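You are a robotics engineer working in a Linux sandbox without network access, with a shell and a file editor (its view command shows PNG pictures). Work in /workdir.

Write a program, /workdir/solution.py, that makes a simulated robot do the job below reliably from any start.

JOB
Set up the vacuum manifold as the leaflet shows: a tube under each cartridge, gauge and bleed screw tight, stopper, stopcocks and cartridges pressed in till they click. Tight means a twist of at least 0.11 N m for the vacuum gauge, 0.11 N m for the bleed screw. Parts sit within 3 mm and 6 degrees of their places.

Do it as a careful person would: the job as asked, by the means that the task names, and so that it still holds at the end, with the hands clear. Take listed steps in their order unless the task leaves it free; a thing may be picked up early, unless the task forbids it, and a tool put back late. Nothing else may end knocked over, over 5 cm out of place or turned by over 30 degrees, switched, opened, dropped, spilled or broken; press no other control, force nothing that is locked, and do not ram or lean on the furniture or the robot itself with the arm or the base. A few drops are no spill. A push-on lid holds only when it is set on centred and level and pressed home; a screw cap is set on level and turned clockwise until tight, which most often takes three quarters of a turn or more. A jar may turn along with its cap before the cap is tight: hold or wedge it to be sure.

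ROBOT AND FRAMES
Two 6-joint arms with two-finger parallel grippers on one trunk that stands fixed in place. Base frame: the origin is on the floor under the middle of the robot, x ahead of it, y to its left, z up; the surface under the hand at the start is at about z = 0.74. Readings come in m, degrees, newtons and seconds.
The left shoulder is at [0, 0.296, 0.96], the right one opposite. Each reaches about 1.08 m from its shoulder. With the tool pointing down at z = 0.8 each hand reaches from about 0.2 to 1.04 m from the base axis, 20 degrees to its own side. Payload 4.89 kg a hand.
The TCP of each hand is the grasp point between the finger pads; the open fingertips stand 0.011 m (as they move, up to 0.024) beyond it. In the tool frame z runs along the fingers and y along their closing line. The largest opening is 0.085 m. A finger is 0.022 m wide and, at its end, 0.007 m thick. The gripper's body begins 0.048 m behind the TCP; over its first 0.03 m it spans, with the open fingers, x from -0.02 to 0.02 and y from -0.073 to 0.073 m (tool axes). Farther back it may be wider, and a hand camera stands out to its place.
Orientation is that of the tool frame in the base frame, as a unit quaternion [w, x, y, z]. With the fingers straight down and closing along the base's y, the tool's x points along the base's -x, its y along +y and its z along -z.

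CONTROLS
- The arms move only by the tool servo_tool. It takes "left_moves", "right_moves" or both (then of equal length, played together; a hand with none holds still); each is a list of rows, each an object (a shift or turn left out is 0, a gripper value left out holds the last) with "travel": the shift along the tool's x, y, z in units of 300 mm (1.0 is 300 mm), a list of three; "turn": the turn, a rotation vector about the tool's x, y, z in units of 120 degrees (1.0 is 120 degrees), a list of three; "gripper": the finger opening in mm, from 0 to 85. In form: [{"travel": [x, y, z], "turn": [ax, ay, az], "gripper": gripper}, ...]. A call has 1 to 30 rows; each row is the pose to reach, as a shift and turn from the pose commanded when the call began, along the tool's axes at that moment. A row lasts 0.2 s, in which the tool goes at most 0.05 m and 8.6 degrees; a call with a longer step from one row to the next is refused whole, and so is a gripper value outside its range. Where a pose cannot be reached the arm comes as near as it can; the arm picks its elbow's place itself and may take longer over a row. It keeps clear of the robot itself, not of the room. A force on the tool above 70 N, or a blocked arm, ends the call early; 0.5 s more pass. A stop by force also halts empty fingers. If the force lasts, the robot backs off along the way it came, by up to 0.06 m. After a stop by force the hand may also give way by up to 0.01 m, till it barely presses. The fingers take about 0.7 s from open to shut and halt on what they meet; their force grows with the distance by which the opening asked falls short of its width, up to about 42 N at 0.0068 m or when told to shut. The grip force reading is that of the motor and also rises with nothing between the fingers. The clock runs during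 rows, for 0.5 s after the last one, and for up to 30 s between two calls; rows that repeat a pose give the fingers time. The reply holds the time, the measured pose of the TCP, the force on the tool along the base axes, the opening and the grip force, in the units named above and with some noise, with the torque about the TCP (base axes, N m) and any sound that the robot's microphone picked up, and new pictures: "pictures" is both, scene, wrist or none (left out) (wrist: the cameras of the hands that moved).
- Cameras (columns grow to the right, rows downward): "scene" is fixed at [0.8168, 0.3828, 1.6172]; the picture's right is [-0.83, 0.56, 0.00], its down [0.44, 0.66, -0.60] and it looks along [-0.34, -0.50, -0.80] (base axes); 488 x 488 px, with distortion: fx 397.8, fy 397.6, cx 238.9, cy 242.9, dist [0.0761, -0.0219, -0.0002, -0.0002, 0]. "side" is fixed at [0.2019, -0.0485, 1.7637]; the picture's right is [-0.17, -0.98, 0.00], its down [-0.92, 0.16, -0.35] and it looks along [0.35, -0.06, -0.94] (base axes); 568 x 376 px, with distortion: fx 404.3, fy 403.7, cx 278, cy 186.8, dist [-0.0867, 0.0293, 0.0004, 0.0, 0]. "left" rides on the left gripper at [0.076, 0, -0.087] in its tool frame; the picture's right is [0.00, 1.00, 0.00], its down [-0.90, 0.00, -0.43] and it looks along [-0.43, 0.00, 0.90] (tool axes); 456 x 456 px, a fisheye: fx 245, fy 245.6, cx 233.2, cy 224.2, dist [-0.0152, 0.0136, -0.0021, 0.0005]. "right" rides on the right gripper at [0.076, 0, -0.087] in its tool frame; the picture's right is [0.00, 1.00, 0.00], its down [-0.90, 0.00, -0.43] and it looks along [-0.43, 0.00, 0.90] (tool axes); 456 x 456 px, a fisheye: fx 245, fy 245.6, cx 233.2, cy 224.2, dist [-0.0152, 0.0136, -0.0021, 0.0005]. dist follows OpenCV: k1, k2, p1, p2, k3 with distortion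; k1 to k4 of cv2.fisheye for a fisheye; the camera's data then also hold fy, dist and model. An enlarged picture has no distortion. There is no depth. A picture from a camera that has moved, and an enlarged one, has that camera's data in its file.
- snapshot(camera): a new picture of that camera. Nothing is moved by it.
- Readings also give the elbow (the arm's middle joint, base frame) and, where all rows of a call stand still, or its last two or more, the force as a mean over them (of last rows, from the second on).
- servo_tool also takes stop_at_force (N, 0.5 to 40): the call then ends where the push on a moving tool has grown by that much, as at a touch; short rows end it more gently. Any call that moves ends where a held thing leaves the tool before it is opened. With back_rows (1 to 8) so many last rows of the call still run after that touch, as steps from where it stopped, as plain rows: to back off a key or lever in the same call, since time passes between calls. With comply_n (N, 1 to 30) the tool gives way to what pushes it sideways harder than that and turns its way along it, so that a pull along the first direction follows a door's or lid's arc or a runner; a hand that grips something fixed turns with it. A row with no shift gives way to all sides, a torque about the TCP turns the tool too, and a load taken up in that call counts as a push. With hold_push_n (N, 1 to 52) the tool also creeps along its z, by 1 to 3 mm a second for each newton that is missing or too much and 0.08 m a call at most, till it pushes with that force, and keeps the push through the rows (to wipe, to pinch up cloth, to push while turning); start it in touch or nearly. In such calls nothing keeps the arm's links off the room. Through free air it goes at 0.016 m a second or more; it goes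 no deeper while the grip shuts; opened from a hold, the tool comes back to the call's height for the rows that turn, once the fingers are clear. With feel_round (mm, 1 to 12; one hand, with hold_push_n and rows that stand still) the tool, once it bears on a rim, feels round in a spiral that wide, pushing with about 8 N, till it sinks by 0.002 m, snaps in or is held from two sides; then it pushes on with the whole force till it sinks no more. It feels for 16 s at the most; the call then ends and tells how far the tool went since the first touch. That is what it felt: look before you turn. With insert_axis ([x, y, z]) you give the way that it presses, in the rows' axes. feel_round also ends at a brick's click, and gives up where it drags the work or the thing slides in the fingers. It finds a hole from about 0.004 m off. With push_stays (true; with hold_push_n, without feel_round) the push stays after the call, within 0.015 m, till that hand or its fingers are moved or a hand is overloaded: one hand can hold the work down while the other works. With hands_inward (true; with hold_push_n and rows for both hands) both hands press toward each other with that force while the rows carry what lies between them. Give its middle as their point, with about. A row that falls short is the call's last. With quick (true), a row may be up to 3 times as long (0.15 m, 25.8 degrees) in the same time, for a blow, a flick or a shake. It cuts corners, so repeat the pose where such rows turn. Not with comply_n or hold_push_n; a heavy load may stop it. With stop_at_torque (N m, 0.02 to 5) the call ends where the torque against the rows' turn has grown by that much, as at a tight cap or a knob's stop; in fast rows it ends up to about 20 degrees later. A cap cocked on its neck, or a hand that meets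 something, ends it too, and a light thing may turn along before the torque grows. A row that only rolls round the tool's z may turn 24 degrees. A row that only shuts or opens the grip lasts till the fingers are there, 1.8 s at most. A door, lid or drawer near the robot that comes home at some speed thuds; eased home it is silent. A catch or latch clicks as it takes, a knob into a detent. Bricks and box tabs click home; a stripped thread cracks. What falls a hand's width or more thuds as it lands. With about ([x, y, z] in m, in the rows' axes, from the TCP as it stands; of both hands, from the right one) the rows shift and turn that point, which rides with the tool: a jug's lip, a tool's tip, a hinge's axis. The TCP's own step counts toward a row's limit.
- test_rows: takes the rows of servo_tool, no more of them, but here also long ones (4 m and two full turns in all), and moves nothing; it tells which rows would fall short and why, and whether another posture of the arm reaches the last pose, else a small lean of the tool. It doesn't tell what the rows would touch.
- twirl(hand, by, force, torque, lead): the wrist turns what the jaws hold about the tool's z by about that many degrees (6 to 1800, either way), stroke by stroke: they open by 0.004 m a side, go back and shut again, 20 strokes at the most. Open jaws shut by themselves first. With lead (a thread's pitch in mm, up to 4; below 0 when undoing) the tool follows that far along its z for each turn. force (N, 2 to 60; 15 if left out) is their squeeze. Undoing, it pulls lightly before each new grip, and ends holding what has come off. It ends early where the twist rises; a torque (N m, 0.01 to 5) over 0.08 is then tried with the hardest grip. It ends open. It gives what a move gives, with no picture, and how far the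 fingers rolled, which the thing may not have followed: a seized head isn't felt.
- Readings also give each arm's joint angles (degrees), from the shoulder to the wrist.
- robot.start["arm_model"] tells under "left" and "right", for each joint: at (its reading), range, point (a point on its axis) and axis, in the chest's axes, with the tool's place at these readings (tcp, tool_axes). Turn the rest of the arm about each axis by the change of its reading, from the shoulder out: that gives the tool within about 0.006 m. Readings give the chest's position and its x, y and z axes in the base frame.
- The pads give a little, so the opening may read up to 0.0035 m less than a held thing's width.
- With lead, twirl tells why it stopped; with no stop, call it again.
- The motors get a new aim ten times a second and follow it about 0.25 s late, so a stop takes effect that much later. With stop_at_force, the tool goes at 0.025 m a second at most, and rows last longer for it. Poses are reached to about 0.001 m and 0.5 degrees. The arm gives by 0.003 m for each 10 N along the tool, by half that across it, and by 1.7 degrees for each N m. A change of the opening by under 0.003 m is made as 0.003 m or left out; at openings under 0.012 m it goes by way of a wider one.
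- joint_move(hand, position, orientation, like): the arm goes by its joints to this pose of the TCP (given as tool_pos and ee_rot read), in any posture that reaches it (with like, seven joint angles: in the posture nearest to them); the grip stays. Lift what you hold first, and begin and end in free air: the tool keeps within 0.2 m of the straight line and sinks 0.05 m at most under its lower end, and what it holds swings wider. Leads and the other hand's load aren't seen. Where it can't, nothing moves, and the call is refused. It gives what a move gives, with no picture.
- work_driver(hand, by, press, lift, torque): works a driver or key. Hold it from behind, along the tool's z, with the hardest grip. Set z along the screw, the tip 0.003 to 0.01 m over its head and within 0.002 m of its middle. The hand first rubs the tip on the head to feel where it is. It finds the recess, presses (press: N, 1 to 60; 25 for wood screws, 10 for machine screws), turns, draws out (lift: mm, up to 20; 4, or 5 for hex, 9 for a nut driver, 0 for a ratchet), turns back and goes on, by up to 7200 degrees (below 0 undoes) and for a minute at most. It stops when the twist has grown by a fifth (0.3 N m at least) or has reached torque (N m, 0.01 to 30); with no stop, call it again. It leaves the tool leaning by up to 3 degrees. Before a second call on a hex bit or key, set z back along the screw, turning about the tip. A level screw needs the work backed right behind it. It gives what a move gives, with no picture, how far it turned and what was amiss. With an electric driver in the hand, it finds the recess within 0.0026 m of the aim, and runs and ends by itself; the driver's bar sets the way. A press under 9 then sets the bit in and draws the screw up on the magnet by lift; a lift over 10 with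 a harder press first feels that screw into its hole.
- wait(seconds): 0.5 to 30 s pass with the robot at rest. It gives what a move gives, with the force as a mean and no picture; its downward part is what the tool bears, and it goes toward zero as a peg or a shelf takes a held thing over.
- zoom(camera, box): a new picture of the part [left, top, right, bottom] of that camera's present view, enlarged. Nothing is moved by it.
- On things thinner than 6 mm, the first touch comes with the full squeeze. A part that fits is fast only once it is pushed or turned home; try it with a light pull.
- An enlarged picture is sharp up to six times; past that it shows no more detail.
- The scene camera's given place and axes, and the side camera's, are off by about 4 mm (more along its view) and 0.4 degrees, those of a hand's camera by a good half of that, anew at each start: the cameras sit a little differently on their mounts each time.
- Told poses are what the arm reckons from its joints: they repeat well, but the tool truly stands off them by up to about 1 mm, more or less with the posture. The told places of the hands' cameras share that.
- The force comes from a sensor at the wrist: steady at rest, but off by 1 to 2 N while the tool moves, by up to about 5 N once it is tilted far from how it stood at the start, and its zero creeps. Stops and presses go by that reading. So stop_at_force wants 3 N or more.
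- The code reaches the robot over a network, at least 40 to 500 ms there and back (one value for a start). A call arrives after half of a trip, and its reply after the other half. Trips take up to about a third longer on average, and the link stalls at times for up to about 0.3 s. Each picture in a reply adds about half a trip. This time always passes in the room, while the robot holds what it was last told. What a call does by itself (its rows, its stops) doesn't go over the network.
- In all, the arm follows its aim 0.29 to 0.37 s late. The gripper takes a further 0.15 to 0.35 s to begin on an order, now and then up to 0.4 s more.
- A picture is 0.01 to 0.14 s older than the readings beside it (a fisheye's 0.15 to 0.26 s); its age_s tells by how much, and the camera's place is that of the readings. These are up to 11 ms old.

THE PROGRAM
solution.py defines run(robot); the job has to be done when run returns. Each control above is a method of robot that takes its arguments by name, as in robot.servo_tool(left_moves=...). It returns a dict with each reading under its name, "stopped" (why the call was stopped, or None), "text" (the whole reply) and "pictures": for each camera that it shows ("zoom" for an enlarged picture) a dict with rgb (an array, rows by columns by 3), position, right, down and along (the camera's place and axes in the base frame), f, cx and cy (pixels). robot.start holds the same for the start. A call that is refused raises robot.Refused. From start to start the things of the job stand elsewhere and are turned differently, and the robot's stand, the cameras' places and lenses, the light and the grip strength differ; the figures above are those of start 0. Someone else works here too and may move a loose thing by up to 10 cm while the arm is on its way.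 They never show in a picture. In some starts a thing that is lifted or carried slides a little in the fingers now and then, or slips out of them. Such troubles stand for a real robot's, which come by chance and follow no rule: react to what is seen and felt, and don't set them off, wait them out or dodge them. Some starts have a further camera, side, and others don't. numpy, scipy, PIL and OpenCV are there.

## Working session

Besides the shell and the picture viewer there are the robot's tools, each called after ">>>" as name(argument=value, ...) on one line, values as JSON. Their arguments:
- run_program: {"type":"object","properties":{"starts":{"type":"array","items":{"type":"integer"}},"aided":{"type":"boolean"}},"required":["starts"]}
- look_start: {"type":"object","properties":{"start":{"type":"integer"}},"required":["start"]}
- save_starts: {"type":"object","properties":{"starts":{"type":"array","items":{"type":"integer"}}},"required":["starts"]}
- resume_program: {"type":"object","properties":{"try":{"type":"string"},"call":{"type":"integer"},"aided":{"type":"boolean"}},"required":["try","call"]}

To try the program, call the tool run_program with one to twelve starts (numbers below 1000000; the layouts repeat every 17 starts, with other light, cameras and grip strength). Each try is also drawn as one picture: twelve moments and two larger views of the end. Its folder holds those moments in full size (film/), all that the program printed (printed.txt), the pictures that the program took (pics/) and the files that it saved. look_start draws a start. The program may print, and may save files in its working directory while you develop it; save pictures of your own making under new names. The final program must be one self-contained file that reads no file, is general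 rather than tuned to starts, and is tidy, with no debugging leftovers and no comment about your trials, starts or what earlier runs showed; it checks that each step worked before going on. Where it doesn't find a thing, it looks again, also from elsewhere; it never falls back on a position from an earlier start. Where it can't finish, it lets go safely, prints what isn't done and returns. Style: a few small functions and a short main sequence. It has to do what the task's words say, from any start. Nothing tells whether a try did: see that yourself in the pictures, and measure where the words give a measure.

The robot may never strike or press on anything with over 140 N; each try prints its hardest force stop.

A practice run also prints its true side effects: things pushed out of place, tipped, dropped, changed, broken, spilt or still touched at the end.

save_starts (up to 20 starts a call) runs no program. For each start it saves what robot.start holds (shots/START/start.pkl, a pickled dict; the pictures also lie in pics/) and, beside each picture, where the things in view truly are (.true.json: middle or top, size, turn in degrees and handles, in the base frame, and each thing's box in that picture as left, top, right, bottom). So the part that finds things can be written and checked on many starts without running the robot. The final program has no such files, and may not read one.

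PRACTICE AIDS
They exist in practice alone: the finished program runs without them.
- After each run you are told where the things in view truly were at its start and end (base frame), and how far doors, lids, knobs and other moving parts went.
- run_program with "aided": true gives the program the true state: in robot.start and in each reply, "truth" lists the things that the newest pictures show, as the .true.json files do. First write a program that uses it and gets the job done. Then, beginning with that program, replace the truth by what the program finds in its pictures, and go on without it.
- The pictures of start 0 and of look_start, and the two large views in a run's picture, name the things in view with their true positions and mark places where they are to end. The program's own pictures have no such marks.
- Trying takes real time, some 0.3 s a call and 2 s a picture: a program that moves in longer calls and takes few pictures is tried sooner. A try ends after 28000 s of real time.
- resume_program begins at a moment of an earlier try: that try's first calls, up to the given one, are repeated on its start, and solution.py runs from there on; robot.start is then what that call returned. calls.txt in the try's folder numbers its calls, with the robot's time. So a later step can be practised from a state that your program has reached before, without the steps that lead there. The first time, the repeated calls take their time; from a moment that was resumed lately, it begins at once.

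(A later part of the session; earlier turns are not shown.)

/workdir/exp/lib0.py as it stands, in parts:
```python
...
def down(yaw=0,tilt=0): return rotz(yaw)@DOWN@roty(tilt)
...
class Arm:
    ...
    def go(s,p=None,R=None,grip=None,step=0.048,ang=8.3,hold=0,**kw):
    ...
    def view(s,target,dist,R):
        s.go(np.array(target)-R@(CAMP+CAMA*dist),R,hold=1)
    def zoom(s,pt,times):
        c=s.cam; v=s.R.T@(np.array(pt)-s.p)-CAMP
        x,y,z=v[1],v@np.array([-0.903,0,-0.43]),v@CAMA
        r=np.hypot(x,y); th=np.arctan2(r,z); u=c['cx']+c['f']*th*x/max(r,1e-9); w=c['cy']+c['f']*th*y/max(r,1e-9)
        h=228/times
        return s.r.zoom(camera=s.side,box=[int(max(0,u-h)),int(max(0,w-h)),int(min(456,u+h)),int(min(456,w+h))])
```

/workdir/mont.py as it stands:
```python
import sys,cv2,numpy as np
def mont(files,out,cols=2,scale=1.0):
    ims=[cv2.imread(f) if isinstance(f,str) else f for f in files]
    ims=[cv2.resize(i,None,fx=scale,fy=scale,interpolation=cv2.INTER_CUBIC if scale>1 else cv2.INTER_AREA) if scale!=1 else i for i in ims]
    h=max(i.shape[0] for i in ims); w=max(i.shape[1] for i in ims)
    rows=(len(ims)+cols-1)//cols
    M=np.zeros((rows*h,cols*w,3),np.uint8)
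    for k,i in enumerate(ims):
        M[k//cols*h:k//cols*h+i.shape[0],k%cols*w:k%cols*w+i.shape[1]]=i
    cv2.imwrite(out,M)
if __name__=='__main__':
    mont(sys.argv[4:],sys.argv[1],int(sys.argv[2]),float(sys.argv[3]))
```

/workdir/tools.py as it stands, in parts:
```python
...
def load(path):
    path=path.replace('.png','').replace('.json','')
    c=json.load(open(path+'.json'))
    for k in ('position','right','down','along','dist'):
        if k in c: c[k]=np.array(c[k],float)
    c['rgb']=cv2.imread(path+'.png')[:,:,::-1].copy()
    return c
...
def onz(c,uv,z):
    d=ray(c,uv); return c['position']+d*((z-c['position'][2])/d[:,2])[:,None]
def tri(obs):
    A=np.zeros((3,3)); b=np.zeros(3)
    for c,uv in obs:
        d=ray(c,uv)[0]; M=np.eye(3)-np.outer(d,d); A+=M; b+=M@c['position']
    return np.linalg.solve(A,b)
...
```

View /workdir/v/a.png

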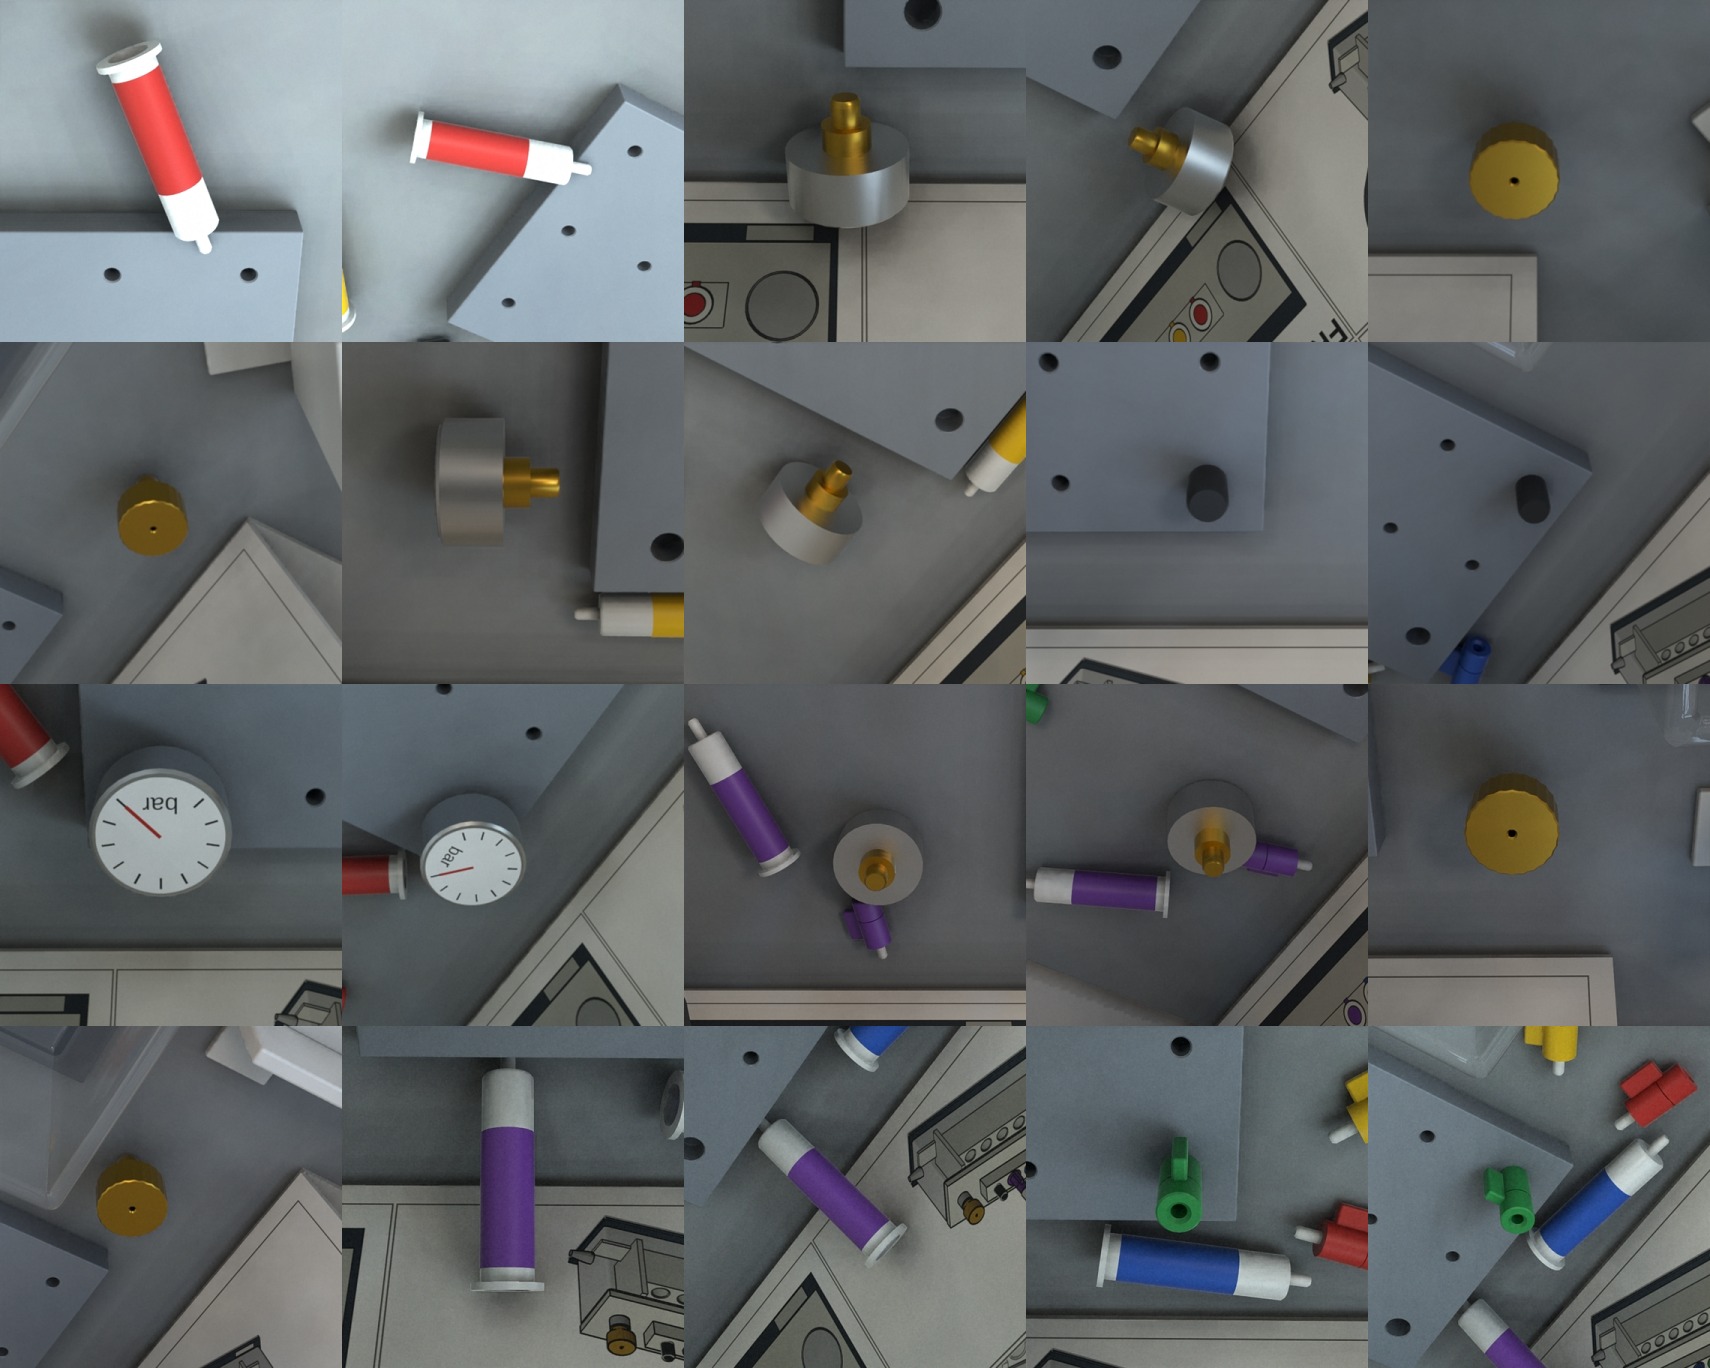

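```bash
cd /workdir; cat > exp/e4.py <<'E'
def run(robot):
    L,R=Arm(robot,'left'),Arm(robot,'right')
    R.go([0.4,-0.35,1.1],down())
    def show(a,pt,d,Rm,z):
        a.go(a.cp+[0,0,max(0,1.0-a.cp[2])]); a.view(pt,d,Rm); a.zoom(pt,z)
    # layout 4: lid (0.472,-0.021), rack (0.735,0.04), tank (0.594,-0.022), tubes (0.55,0.219)
    show(L,[0.472,0.07,0.76],0.24,down(0,25),3)
    show(L,[0.472,-0.11,0.76],0.24,down(0,25),3)
    show(L,[0.472,0.10,0.755],0.24,down(0,-35),4)
    show(L,[0.60,0.09,0.79],0.28,down(0,25),3)
    show(L,[0.73,0.13,0.78],0.26,down(0,20),3)
    show(L,[0.73,0.14,0.78],0.28,down(-60,-25),3.5)
    show(L,[0.55,0.219,0.80],0.26,down(0,25),2.2)
    show(L,[0.55,0.219,0.785],0.28,down(-100,-30),2.5)
    show(L,[0.60,0.10,0.79],0.28,down(-80,-20),3)
    L.go(L.cp+[0,0,0.1]); L.go([0.45,0.3,1.1],down())
    show(R,[0.60,-0.13,0.79],0.28,down(0,25),3)
    show(R,[0.64,-0.305,0.75],0.28,down(0,25),2.2)
    show(R,[0.40,-0.24,0.76],0.2,down(0,25),6)
    show(R,[0.40,-0.24,0.76],0.22,down(60,-45),6)
    show(R,[0.60,-0.305,0.75],0.28,down(10,-30),2.5)
E
cat exp/lib0.py exp/e4.py > solution.py
```

```text
(no output)
```

>>> run_program(starts=[4])

```text
start 4: the program ran to its end; ended at 64 s after 45 calls; force stops 0; side effects: none; picture: runs/007_start4/film.png
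truly, at the start (base frame, m): manifold tank middle [0.594, -0.022, 0.788], turned -93.0 degrees; collection rack middle [0.735, 0.04, 0.778], turned -86.0 degrees; manifold lid middle [0.472, -0.021, 0.755], turned -89.0 degrees; collection tube middle [0.48, 0.25, 0.781], turned -114.0 degrees; collection tube middle [0.515, 0.235, 0.781], turned -114.0 degrees; collection tube middle [0.55, 0.219, 0.781], turned -114.0 degrees; collection tube middle [0.584, 0.203, 0.781], turned -114.0 degrees; collection tube middle [0.619, 0.188, 0.781], turned -114.0 degrees; red stopcock middle [0.666, -0.434, 0.745], turned -40.0 degrees; red cartridge middle [0.415, -0.422, 0.749], turned 107.0 degrees; yellow stopcock middle [0.375, -0.161, 0.745], turned 169.0 degrees; yellow cartridge middle [0.689, -0.202, 0.749], turned 130.0 degrees; green stopcock middle [0.718, -0.141, 0.745], turned -49.0 degrees; green cartridge middle [0.482, -0.251, 0.749], turned 86.0 degrees; blue stopcock middle [0.5, -0.315, 0.745], turned 95.0 degrees; blue cartridge middle [0.633, -0.229, 0.749], turned -176.0 degrees
truly, at the end (base frame, m): manifold tank middle [0.594, -0.022, 0.788], turned -93.0 degrees; collection rack middle [0.735, 0.04, 0.778], turned -86.0 degrees; manifold lid middle [0.472, -0.021, 0.755], turned -89.0 degrees; collection tube middle [0.48, 0.25, 0.781], turned -114.0 degrees; collection tube middle [0.515, 0.235, 0.781], turned -114.0 degrees; collection tube middle [0.55, 0.219, 0.781], turned -114.0 degrees; collection tube middle [0.584, 0.203, 0.781], turned -114.0 degrees; collection tube middle [0.619, 0.188, 0.781], turned -114.0 degrees; red stopcock middle [0.666, -0.434, 0.745], turned -40.0 degrees; red cartridge middle [0.415, -0.422, 0.749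], turned 107.0 degrees; yellow stopcock middle [0.375, -0.161, 0.745], turned 169.0 degrees; yellow cartridge middle [0.689, -0.202, 0.749], turned 130.0 degrees; green stopcock middle [0.718, -0.141, 0.745], turned -49.0 degrees; green cartridge middle [0.482, -0.251, 0.749], turned 86.0 degrees; blue stopcock middle [0.5, -0.315, 0.745], turned 95.0 degrees; blue cartridge middle [0.633, -0.229, 0.749], turned -176.0 degrees
STOP None [0.0172 0.0175 0.0387]
```

```bash
cd /workdir; d=$(ls -d runs/* | tail -1); python3 mont.py v/a.png 4 0.95 $(ls $d/pics/*zoom*.png); ls $d/pics/*zoom.png | xargs -n1 basename | tr '\n' ' '
```

```text
004_zoom.png 008_zoom.png 012_zoom.png 015_zoom.png 019_zoom.png 023_zoom.png 026_zoom.png 030_zoom.png 034_zoom.png 040_zoom.png 044_zoom.png 048_zoom.png 051_zoom.png 055_zoom.png 
```

View /workdir/v/a.png

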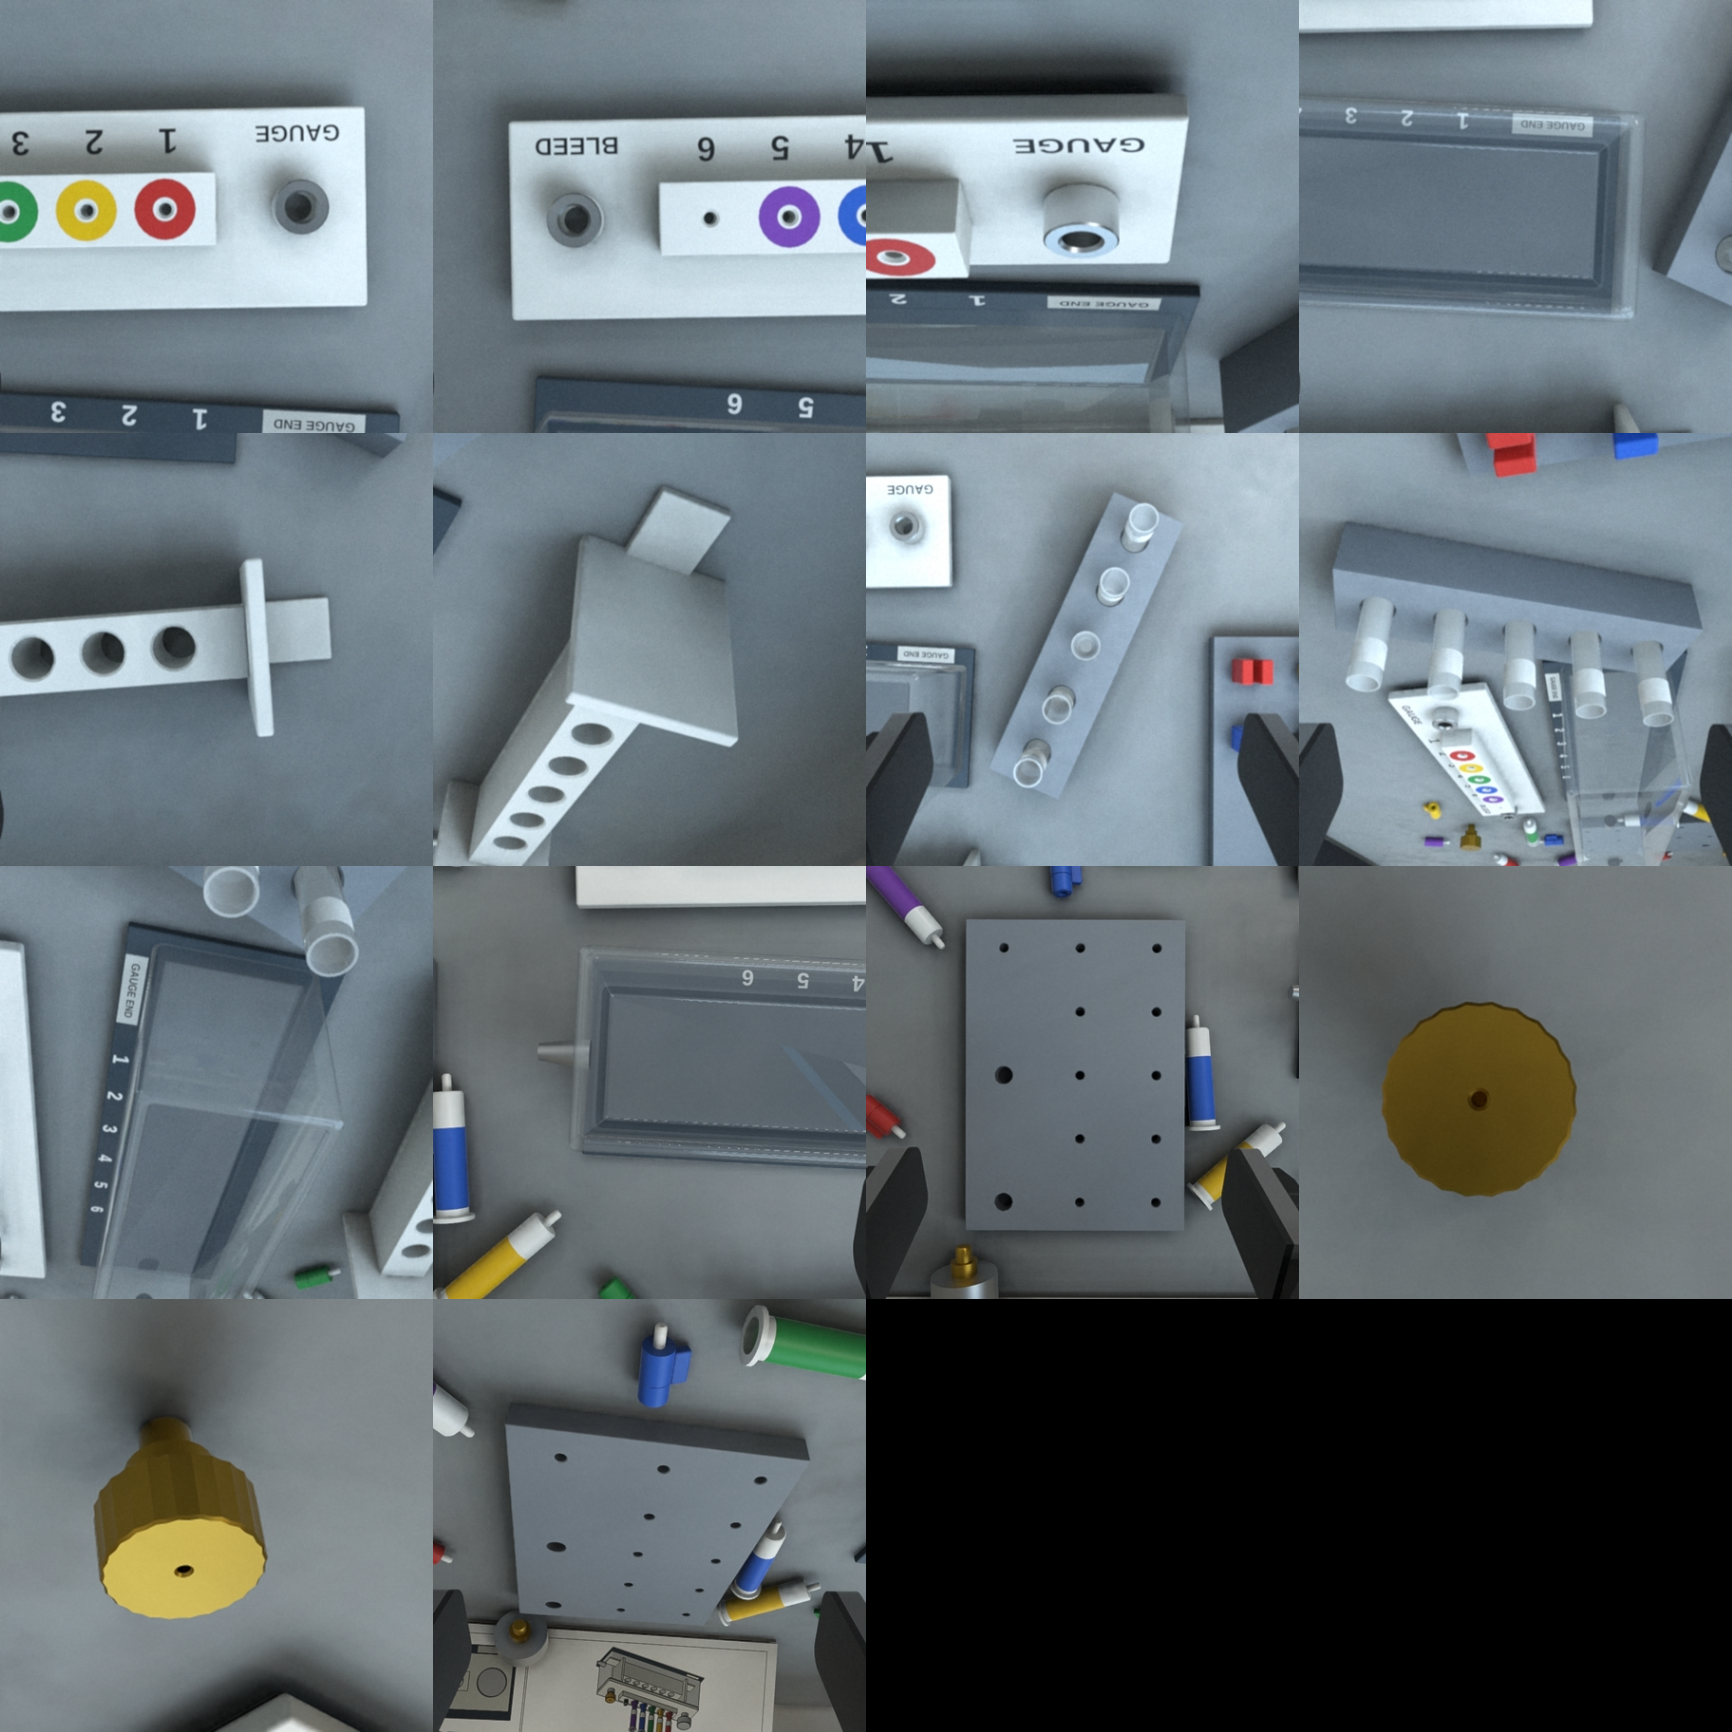

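```bash
cd /workdir; python3 - <<'E'
from tools import *
np.set_printoptions(precision=1,suppress=True)
fs=sorted(glob.glob('runs/007_start4/pics/*zoom.png')); C=[load(f) for f in fs]
def o(x,y):
    k=int(y//433)*4+int(x//433); return (C[k],(((x%433)+.5)/.95-.5,((y%433)+.5)/.95-.5))
def T(n,*p): P=tri([o(*q) for q in p]); print(n,(P-[0,0,.74])*1000); return P
def Z(n,z,*p): P=np.array([onz(*o(*q),0.74+z)[0] for q in p]); print(n,((P-[0,0,.74])*1000).round(1).tolist(),'d',np.linalg.norm(np.diff(P,axis=0),axis=1)*1000); return P
T('red hole',(165,209),(893,256)); T('boss',(301,207),(1081,239)); T('lid corner top',(365,107),(1187,118));T('far corner',(367,304),(1171,261))
Z('rings',.030,(8,212),(87,211),(165,209)); Z('r',.030,(710,218),(790,216)); Z('bar',.030,(215,173),(216,243),(662,254),(660,183))
Z('ring d',.030,(135,209),(196,209)); Z('boss',.028,(301,207),(574,220)); Z('boss d',.028,(273,207),(328,207))
Z('lid',.014,(365,107),(367,304),(513,319),(510,121))
T('rack hole',(174,648),(592,734)); T('plate top',(262,559),(568,695));T('plate top2',(274,735),(737,738)); T('tab',(328,598),(663,490));T('tab2',(331,657),(730,517))
Z('holes',.045,(32,659),(103,654),(174,648)); Z('hole d',.045,(152,648),(196,648)); Z('block',.045,(100,617),(104,687))
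Z('endplate',.076,(244,561),(262,559),(274,735),(256,737))
T('tube1',(1144,518),(1364,680)); T('tube5',(1029,771),(1658,717)); T('block',(1183,523),(1333,570)); 
Z('block',.03,(1115,492),(1183,523),(1059,799),(990,768))
T('label',(1592,119),(148,957)); T('base corner',(1198,293),(399,413));T('1',(1463,121),(120,1059),(978,301))
Z('digits',.004,(58,412),(129,415),(201,418),(263,409),(366,413),(399,413));Z('digits',.004,(536,378),(734,404),(805,407))
T('plate',(966,920),(506,1426)); T('plate',(1184,920),(808,1459)); 
Z('plate',.012,(966,920),(1184,920),(1184,1229),(965,1229)); Z('holes',.012,(1004,948),(1080,948),(1156,948),(1156,1012),(1156,1076),(1156,1139),(1156,1202),(1004,1202))
T('bleed top',(1479,1099),(184,1570)); Z('bleed d',.034,(1382,1099),(1577,1099))
E
```

```text
red hole [468.6  50.6  29. ]
boss [467.7  99.4  24.6]
lid corner top [429.7 124.4  13.5]
far corner [504.7 126.5  12.6]
rings [[469.6, -5.4, 30.0], [469.2, 22.7, 30.0], [468.5, 50.4, 30.0]] d [28.1 27.7]
r [[470.7, -89.9, 30.0], [470.0, -61.6, 30.0]] d [28.3]
bar [[455.7, 68.1, 30.0], [480.5, 68.5, 30.0], [483.5, -106.9, 30.0], [458.3, -107.7, 30.0]] d [ 24.8 175.4  25.2]
ring d [[468.5, 39.7, 30.0], [468.5, 61.4, 30.0]] d [21.6]
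boss [[467.7, 98.8, 28.0], [471.5, -138.4, 28.0]] d [237.3]
boss d [[467.7, 88.8, 28.0], [467.7, 108.5, 28.0]] d [19.7]
lid [[429.8, 124.8, 14.0], [504.5, 125.7, 14.0], [509.3, -163.3, 14.0], [434.2, -164.3, 14.0]] d [ 74.7 289.   75.1]
rack hole [723.3 111.6  63.6]
plate top [695.2 144.   76.4]
plate top2 [756.3 148.7  75. ]
tab [709.8 178.7   4.1]
tab2 [736.7 180.6   4.5]
holes [[731.9, 55.6, 45.0], [730.0, 83.5, 45.0], [727.6, 111.4, 45.0]] d [28. 28.]
hole d [[727.6, 102.8, 45.0], [727.6, 120.0, 45.0]] d [17.2]
block [[715.5, 82.6, 45.0], [743.0, 83.7, 45.0]] d [27.6]
endplate [[695.1, 137.6, 76.0], [694.4, 143.7, 76.0], [755.2, 148.2, 76.0], [755.9, 141.9, 76.0]] d [ 6.1 61.   6.3]
tube1 [479.5 250.9  77. ]
tube5 [617.7 189.   76.6]
block [470.2 281.8  33.8]
block [[446.6, 239.3, 30.0], [466.6, 283.6, 30.0], [646.8, 203.2, 30.0], [626.6, 158.1, 30.0]] d [ 48.6 197.3  49.5]
label [557.  127.7   8.5]
base corner [549.4 140.9   3. ]
1 [553.1  62.7   4.6]
digits [[548.9, 5.8, 4.0], [550.0, 33.9, 4.0], [551.2, 62.5, 4.0], [547.5, 87.0, 4.0], [549.1, 127.7, 4.0], [549.1, 140.8, 4.0]] d [28.2 28.5 24.8 40.8 13. ]
digits [[534.3, -156.3, 4.0], [544.6, -78.0, 4.0], [545.7, -50.0, 4.0]] d [79.  28.1]
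plate [ 540.5 -376.2   12.1]
plate [ 539.9 -242.2   11.4]
plate [[540.4, -376.4, 12.0], [540.2, -242.3, 12.0], [730.9, -241.5, 12.0], [731.2, -377.2, 12.0]] d [134.1 190.8 135.7]
holes [[557.5, -353.1, 12.0], [557.5, -306.3, 12.0], [557.4, -259.5, 12.0], [596.7, -259.3, 12.0], [636.1, -259.2, 12.0], [675.1, -259.1, 12.0], [714.2, -258.9, 12.0], [714.3, -353.0, 12.0]] d [46.8 46.8 39.3 39.5 39.  39.1 94.1]
bleed top [ 403.1 -245.8   30.2]
bleed d [[402.8, -258.5, 34.0], [402.7, -232.2, 34.0]] d [26.3]
```

```bash
cd /workdir; mkdir -p src
cat > src/a_geom.py <<'E'
"""Sets up the vacuum manifold: rack, tubes, lid, gauge, bleed screw, stopper, stopcocks, cartridges.

Lengths are in mm, angles in degrees, poses are 4 x 4 matrices in the base frame. Everything is
found with the hand cameras. A part that lies on its side is picked up by one hand and passed to
the other, which takes it from its top end and puts it in.
"""
import itertools

import cv2
import numpy as np
from scipy import fft, ndimage
from scipy.spatial.transform import Rotation

X, Y, Z = np.eye(3)
inv = np.linalg.inv
norm = np.linalg.norm


class Trouble(Exception):
    """A step did not work."""


# ---------------------------------------------------------------- poses and solids

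def pose(rotation=np.eye(3), position=(0, 0, 0)):
    result = np.eye(4)
    result[:3, :3], result[:3, 3] = rotation, position
    return result


def shift(x=0, y=0, z=0):
    return pose(position=(x, y, z))


def turn(axis, degrees):
    return pose(Rotation.from_rotvec(np.multiply(axis, degrees), degrees=True).as_matrix())


def flat(x, y, z, yaw):
    return shift(x, y, z) @ turn(Z, yaw)


def yaw_of(frame):
    return np.degrees(np.arctan2(frame[1, 0], frame[0, 0]))


def angle_between(a, b):
    return np.degrees(Rotation.from_matrix(a[:3, :3].T @ b[:3, :3]).magnitude())


def apply(frame, points):
    return np.asarray(points, float) @ np.swapaxes(frame[..., :3, :3], -1, -2) + frame[..., None, :3, 3]


def spot(frame, x=0, y=0, z=0):
    return frame[:3, :3] @ (x, y, z) + frame[:3, 3]


def unit(vectors):
    return vectors / np.maximum(norm(vectors, axis=-1, keepdims=True), 1e-9)


def frame_along(z, x_hint, position=(0, 0, 0)):
    """The pose with this z axis whose x axis is nearest to the hint."""
    z = unit(np.asarray(z, float))
    y = unit(np.cross(z, np.add(x_hint, (1e-6, 2e-6, 0))))
    return pose(np.column_stack([np.cross(y, z), y, z]), position)


DOWN = turn(Y, 180)


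class Solid:
    """A box, or a cylinder along its z, given by its middle and half sizes."""

    def __init__(self, frame, half, is_round=False):
        self.frame, self.half, self.is_round = frame, np.array(half, float), is_round

    def at(self, frame):
        return Solid(frame @ self.frame, self.half, self.is_round)

    def distance(self, points):
        local = np.abs((points - self.frame[:3, 3]) @ self.frame[:3, :3])
        if self.is_round:
            over = np.stack([np.hypot(local[..., 0], local[..., 1]), local[..., 2]], -1) - self.half[1:]
        else:
            over = local - self.half
        return norm(np.maximum(over, 0), axis=-1) + np.minimum(over.max(-1), 0)

    def skin(self):
        """Points spread over the surface."""
        x, y, z = (np.linspace(-h, h, int(np.clip(h // 15, 1, 3)) * 2 + 1) for h in self.half)
        if self.is_round:
            ring = np.radians(np.arange(0, 360, 45))
            points = [(self.half[0] * np.cos(a), self.half[0] * np.sin(a), h) for a in ring for h in z]
        else:
            points = [p for p in itertools.product(x, y, z) if np.sum(np.abs(p) >= self.half - 1e-6) > 1]
        return apply(self.frame, points)


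def box(x, y, z):
    spans = np.array([x, y, z], float)
    return Solid(shift(*spans.mean(1)), np.abs(spans[:, 1] - spans[:, 0]) / 2)


def cylinder(radius, low, high, x=0):
    return Solid(shift(x, 0, (low + high) / 2), (radius, radius, (high - low) / 2), True)


def placed(solids, frame):
    return [solid.at(frame) for solid in solids]


def skin(solids):
    return np.vstack([solid.skin() for solid in solids])


def clearance(points, solids, radii=0, reach=70):
    """The least distance from points (or balls) to the solids, up to reach."""
    points = np.asarray(points)
    cloud = points.reshape(-1, 3)
    low, high = cloud.min(0), cloud.max(0)
    least = reach
    for solid in solids:
        if solid.distance((low + high) / 2) - norm(high - low) / 2 - np.max(radii) < least:
            least = min(least, (solid.distance(points) - radii).min())
    return least


E
cat > src/b_arm.py <<'E'
# ---------------------------------------------------------------- the arms

UPPER_ARM, FOREARM, SIDESTEP, WRIST, TOOL = 425, 392, 134, 100, 242
JOINT_RANGE = np.array([(-110, 110), (-60, 100), (14, 148), (-40, 235), (22, 158), (-170, 170)])
CAMERA = pose(np.column_stack([Y, (-0.903, 0, -0.43), (-0.43, 0, 0.903)]), (76, 0, -87))


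def fingertip(gap):
    """How far the fingertips stand beyond the TCP at this opening."""
    return np.sqrt(57.15 ** 2 - (gap / 2 - 4.9) ** 2) - 32.3


def gripper(gap):
    """The gripper's solids in the tool frame; the two pads come first."""
    tip, y = fingertip(gap), gap / 2
    fingers = [((-11, 11), (y, y + 6.5), (tip - 37, tip)),
               ((-8, 8), (y + 6.5, y + 13), (tip - 37, tip - 6)),
               ((-20, 20), (y + 2, y + 16), (tip - 62, tip - 37)),
               ((-14, 14), (y + 16, y / 2 + 45), (-58, tip - 44)),
               ((-20, 20), (0, 66 + gap / 12), (-97, -58))]
    return ([box(x, np.multiply(side, ys), z) for x, ys, z in fingers for side in (1, -1)]
            + [box((-20, 20), (-25, 25), (-58, -46)), cylinder(40, -200, -97),
               box((-55, -31), (-20, 20), (-116, -78)), box((36, 97), (-17, 17), (-120, -83))])


class Chain:
    """The kinematics of one arm, elbow up. side is 1 for the right arm and -1 for the left."""

    def __init__(self, side, base):
        self.side, self.base = side, np.array(base, float)

    def joints(self, tool):
        """The joint angles for a tool pose, or None where it is out of range."""
        axis = tool[:3, 2]
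        wrist = tool[:3, 3] - TOOL * axis - self.base
        radius = np.hypot(wrist[0], wrist[1])
        if radius < SIDESTEP + 60:
            return None
        swing = np.arctan2(wrist[1], wrist[0]) - self.side * np.arcsin(SIDESTEP / radius)
        out = np.array([np.cos(swing), np.sin(swing), 0])
        lean = np.arctan2(axis @ out, axis[2]) - np.pi / 2
        link = np.sin(lean) * out + np.cos(lean) * Z
        ahead, up = (wrist - WRIST * link) @ out, (wrist - WRIST * link)[2]
        cosine = (ahead ** 2 + up ** 2 - UPPER_ARM ** 2 - FOREARM ** 2) / (2 * UPPER_ARM * FOREARM)
        if abs(cosine) > 1:
            return None
        elbow = np.arccos(cosine)
        lift = np.arctan2(ahead, up) - np.arctan2(FOREARM * np.sin(elbow), UPPER_ARM + FOREARM * cosine)
        angles = np.degrees([
            self.side * swing, lift, elbow, (lift + elbow - lean + np.pi) % (2 * np.pi) - np.pi / 2,
            np.arccos(np.clip(self.side * axis @ np.cross(Z, out), -1, 1)),
            np.arctan2(self.side * tool[:3, 1] @ link, -tool[:3, 0] @ link)])
        return angles

    def reaches(self, tool):
        angles = self.joints(tool)
        return angles is not None and bool(np.all((angles > JOINT_RANGE[:, 0]) & (angles < JOINT_RANGE[:, 1])))

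    def shape(self, angles):
        """The tool pose at these joint angles, and the arm as balls (middles and radii)."""
        swing, lift, elbow, pitch, bend, roll = np.radians(angles)
        out = np.array([np.cos(swing), self.side * np.sin(swing), 0])
        inward = self.side * np.cross(Z, out)
        lean = lift + elbow - pitch + np.pi / 2
        upper, fore, link, square = (np.sin(a) * out + np.cos(a) * Z
                                     for a in (lift, lift + elbow, lean, lean + np.pi / 2))
        axis = np.cos(bend) * inward + np.sin(bend) * square
        x = -np.cos(roll) * link - self.side * np.sin(roll) * np.cross(axis, link)
        knee = self.base + UPPER_ARM * upper
        end = knee + FOREARM * fore
        wrist = end + SIDESTEP * inward + WRIST * link
        rods = [(self.base + 138 * inward, knee + 138 * inward, 6, 60),
                (knee + 25 * inward, knee + 150 * inward, 3, 60),
                (knee + 7 * inward, end + 7 * inward, 8, 42),
                (end - 13 * inward, end + 127 * inward, 4, 42),
                (end + SIDESTEP * inward - 15 * link, wrist + 10 * link, 3, 42),
                (wrist - 20 * axis, wrist + 60 * axis, 3, 42)]
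        middles = np.vstack([np.linspace(a, b, count) for a, b, count, _ in rods])
        radii = np.concatenate([np.full(count, radius) for _, _, count, radius in rods])
        return pose(np.column_stack([x, np.cross(axis, x), axis]), wrist + TOOL * axis), middles, radii


class Hand:
    """One arm with its gripper and camera."""

    def __init__(self, robot, name):
        self.robot, self.name = robot, name
        base = np.add(robot.start["chest position"], robot.start["arm_model"][name]["point"][0]) * 1000
        self.chain = Chain(1 if name == "right" else -1, base)
        self.lens = robot.start["pictures"][name]
        self.mount_error = np.eye(4)
        self.load = []
        self.other = None
        self.read(robot.start)

    def read(self, reply):
        w, x, y, z = reply[self.name + "_ee_rot"]
        self.tool = pose(Rotation.from_quat([x, y, z, w]).as_matrix(),
                         np.multiply(reply[self.name + "_tool_pos"], 1000))
        self.gap = reply[self.name + "_finger_gap"] * 1000
        self.force = np.array(reply[self.name + "_contact_force"])
        self.torque = np.array(reply[self.name + "_torque"])

    def call(self, control, **arguments):
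        reply = getattr(self.robot, control)(**arguments)
        self.read(reply)
        self.other.read(reply)
        trace(self, control, arguments, reply)  # DEV
        return reply

    def servo(self, tools, gap=None, **options):
        """Sends the tool through these poses, one a row."""
        rows = []
        for tool in tools:
            step = inv(self.tool) @ tool
            rows.append({"travel": (step[:3, 3] / 300).tolist(),
                         "turn": (Rotation.from_matrix(step[:3, :3]).as_rotvec(degrees=True) / 120).tolist()})
            if gap is not None:
                rows[-1]["gripper"] = float(np.clip(gap, 0, 85))
        return self.call("servo_tool", **{self.name + "_moves": rows}, **options)

    def line(self, goal, step=25, rest=2, **options):
        """Moves straight to the goal and rests there for some rows."""
        change = inv(self.tool) @ goal
        spin = Rotation.from_matrix(change[:3, :3]).as_rotvec(degrees=True)
        count = int(min(30 - rest, max(norm(change[:3, 3]) / step, norm(spin) / 7) + 1))
        tools = [self.tool @ shift(*change[:3, 3] * k) @ turn(spin, k) for k in np.linspace(0, 1, count + 1)[1:]]
        return self.servo(tools + [goal] * rest, **options)

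    def settle(self, goal, tolerance=0.25):
        """Moves straight to the goal and takes out what error remains."""
        for _ in range(3):
            if norm(self.tool[:3, 3] - goal[:3, 3]) < tolerance and angle_between(self.tool, goal) < 0.3:
                return
            self.line(goal)

    def grip(self, gap):
        self.servo([self.tool] * 2, gap=gap)
        return self.gap

    def wait(self, seconds=0.5):
        return self.call("wait", seconds=seconds)

    def body(self):
        """The arm, its gripper and its load as solids."""
        _, middles, radii = self.chain.shape(self.chain.joints(self.tool))
        return ([Solid(shift(*m), (r, r, r), True) for m, r in zip(middles, radii)]
                + placed(gripper(self.gap) + self.load, self.tool))

    def room_along(self, path, solids, gap=None):
        """The least clearance of the arm, gripper and load over a list of joint angles."""
        tools, middles, radii = map(np.array, zip(*map(self.chain.shape, path)))
        points = apply(tools, skin(gripper(self.gap if gap is None else gap) + self.load))
        own = norm(points[:, ::3, None] - middles[:, None, :17], axis=-1) - radii[:, None, :17]
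        return min(clearance(points, solids), clearance(middles, solids, radii), own.min() - 10)

    def route(self, goal, solids):
        """Joint angles in short steps that lead to the goal clear of the solids, or None."""
        start, end = self.chain.joints(self.tool), self.chain.joints(goal)
        needed = min(20, self.room_along([start], solids) - 1, self.room_along([end], solids) - 1)
        for stops in self.detours(goal):
            if all(map(self.chain.reaches, stops)):
                corners = [start, *map(self.chain.joints, stops), end]
                path = np.vstack([self.steps(a, b) for a, b in zip(corners, corners[1:])])
                if self.room_along(path, solids) >= needed:
                    return path
        return None

    def detours(self, goal):
        yield []
        top = max(self.tool[2, 3], goal[2, 3])
        for height in (top, top + 50, top + 110):
            over = [shift(z=height - end[2, 3]) @ end for end in (self.tool, goal)]
            yield from ([over[0]], [over[1]], over)
        chance = np.random.default_rng(0)
        for _ in range(150):
            yield [shift(*chance.uniform((-150, -100, 0), (30, 100, 200))) @ end for end in (self.tool, goal)]

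    def steps(self, start, end):
        tools = [self.chain.shape(angles)[0] for angles in np.linspace(start, end, 9)]
        count = 8 * max(max(norm(a[:3, 3] - b[:3, 3]) / 44, angle_between(a, b) / 7.6)
                        for a, b in zip(tools, tools[1:]))
        return np.linspace(start, end, int(count) + 2)[1:]

    def travel(self, goal, solids, gap=None):
        """Moves through free air to the goal, round the solids and the other arm."""
        path = self.route(goal, solids + self.other.body()) if self.chain.reaches(goal) else None
        if path is None:
            raise Trouble(f"the {self.name} arm has no free way")
        tools = [self.chain.shape(angles)[0] for angles in path] + [goal] * 2
        for piece in np.array_split(tools, -(-len(tools) // 24)):
            if self.servo(piece, gap)["stopped"]:
                raise Trouble(f"the {self.name} arm was stopped on its way")
        if norm(self.tool[:3, 3] - goal[:3, 3]) > 10:
            raise Trouble(f"the {self.name} arm fell short")

    def look(self, point, width):
        """An enlarged picture that spans about this width around a point."""
        local = spot(inv(self.tool @ CAMERA), *point)
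        off_axis = np.arctan2(norm(local[:2]), local[2])
        middle = (self.lens["cx"], self.lens["cy"]) + self.lens["f"] * off_axis * unit(local[:2])
        half = max(38, self.lens["f"] * np.arctan(width / 2 / norm(local)))
        middle = np.clip(middle, half, np.array(self.lens["rgb"].shape[1::-1]) - half)
        corners = [int(round(v)) for v in (*(middle - half), *(middle + half))]
        return View(self.robot.zoom(camera=self.name, box=corners)["pictures"]["zoom"], self)


E
python3 - <<'E'
import pickle
src=open('/workdir/src/a_geom.py').read()+open('/workdir/src/b_arm.py').read()
exec(src)
class R: pass
for s in (0,15):
    r=R(); r.start=pickle.load(open(f'/workdir/shots/{s}/start.pkl','rb'))
    for n in ('left','right'):
        h=Hand(r,n); q=h.chain.joints(h.tool); print(q.round(1), r.start[n+'_joint angles'], np.abs(h.chain.shape(q)[0]-h.tool).max())
T=pose(Rotation.from_quat([-.15,.989,0,0]).as_matrix(),(449.6,-120.3,1000.1)); print(h.chain.joints(T).round(1),'[21.8, 1.1, 110.3, 111.4, 90.0, 4.5]')
c=Chain(-1,(60,420,960)); T=c.shape([-11.7,-20.4,159,195.3,40,-145.1])[0]; print(T.round(2),c.joints(T))
import json; print(json.load(open(sorted(__import__('glob').glob('/workdir/runs/005_start13/pics/*zoom.json'))[0]))); print((T@CAMERA).round(3))
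print([round(fingertip(g),1) for g in (85,50,25,13,0)], len(skin(gripper(20))))
E
```

```text
[25.6 17.4 76.6 94.  90.  25.6] [25.6, 17.4, 0.0, 76.6, 94.0, 90.0, 25.6] 6.750155989720952e-14
[-17.9  -1.6 101.9 100.5  89.9 -17.9] [-17.9, -1.5, 0.0, 101.8, 100.4, 89.9, -17.9] 5.684341886080802e-14
[ 11.3   4.4 104.8 109.3  90.   11.3] [11.3, 4.5, 0.0, 104.8, 109.3, 90.0, 11.3] 2.842170943040401e-14
[-5.8  8.8 86.6 95.5 90.  -5.8] [-5.8, 8.8, 0.0, 86.6, 95.5, 90.0, -5.8] 5.684341886080802e-14
[ 21.7   1.1 110.3 111.4  90.    4.5] [21.8, 1.1, 110.3, 111.4, 90.0, 4.5]
[[ 7.30000e-01 -1.00000e-01  6.80000e-01  4.14620e+02]
 [ 5.30000e-01 -5.60000e-01 -6.40000e-01  1.67280e+02]
 [ 4.40000e-01  8.20000e-01 -3.50000e-01  1.06248e+03]
 [ 0.00000e+00  0.00000e+00  0.00000e+00  1.00000e+00]] [ -11.7  -20.4  159.   195.3   40.  -145.1]
{'position': [0.4106, 0.2645, 1.1272], 'right': [-0.097, -0.558, 0.8242], 'down': [-0.9487, -0.1985, -0.246], 'along': [0.3009, -0.8058, -0.5101], 'f': 663.9, 'cx': -62.6, 'cy': 96.7, 'age_s': 0.197}
[[-1.000000e-01 -9.480000e-01  3.040000e-01  4.104440e+02]
 [-5.590000e-01 -1.990000e-01 -8.050000e-01  2.630170e+02]
 [ 8.230000e-01 -2.500000e-01 -5.100000e-01  1.126991e+03]
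 [ 0.000000e+00  0.000000e+00  0.000000e+00  1.000000e+00]]
[np.float64(10.7), np.float64(21.2), np.float64(24.3), np.float64(24.8), np.float64(24.6)] 340
```

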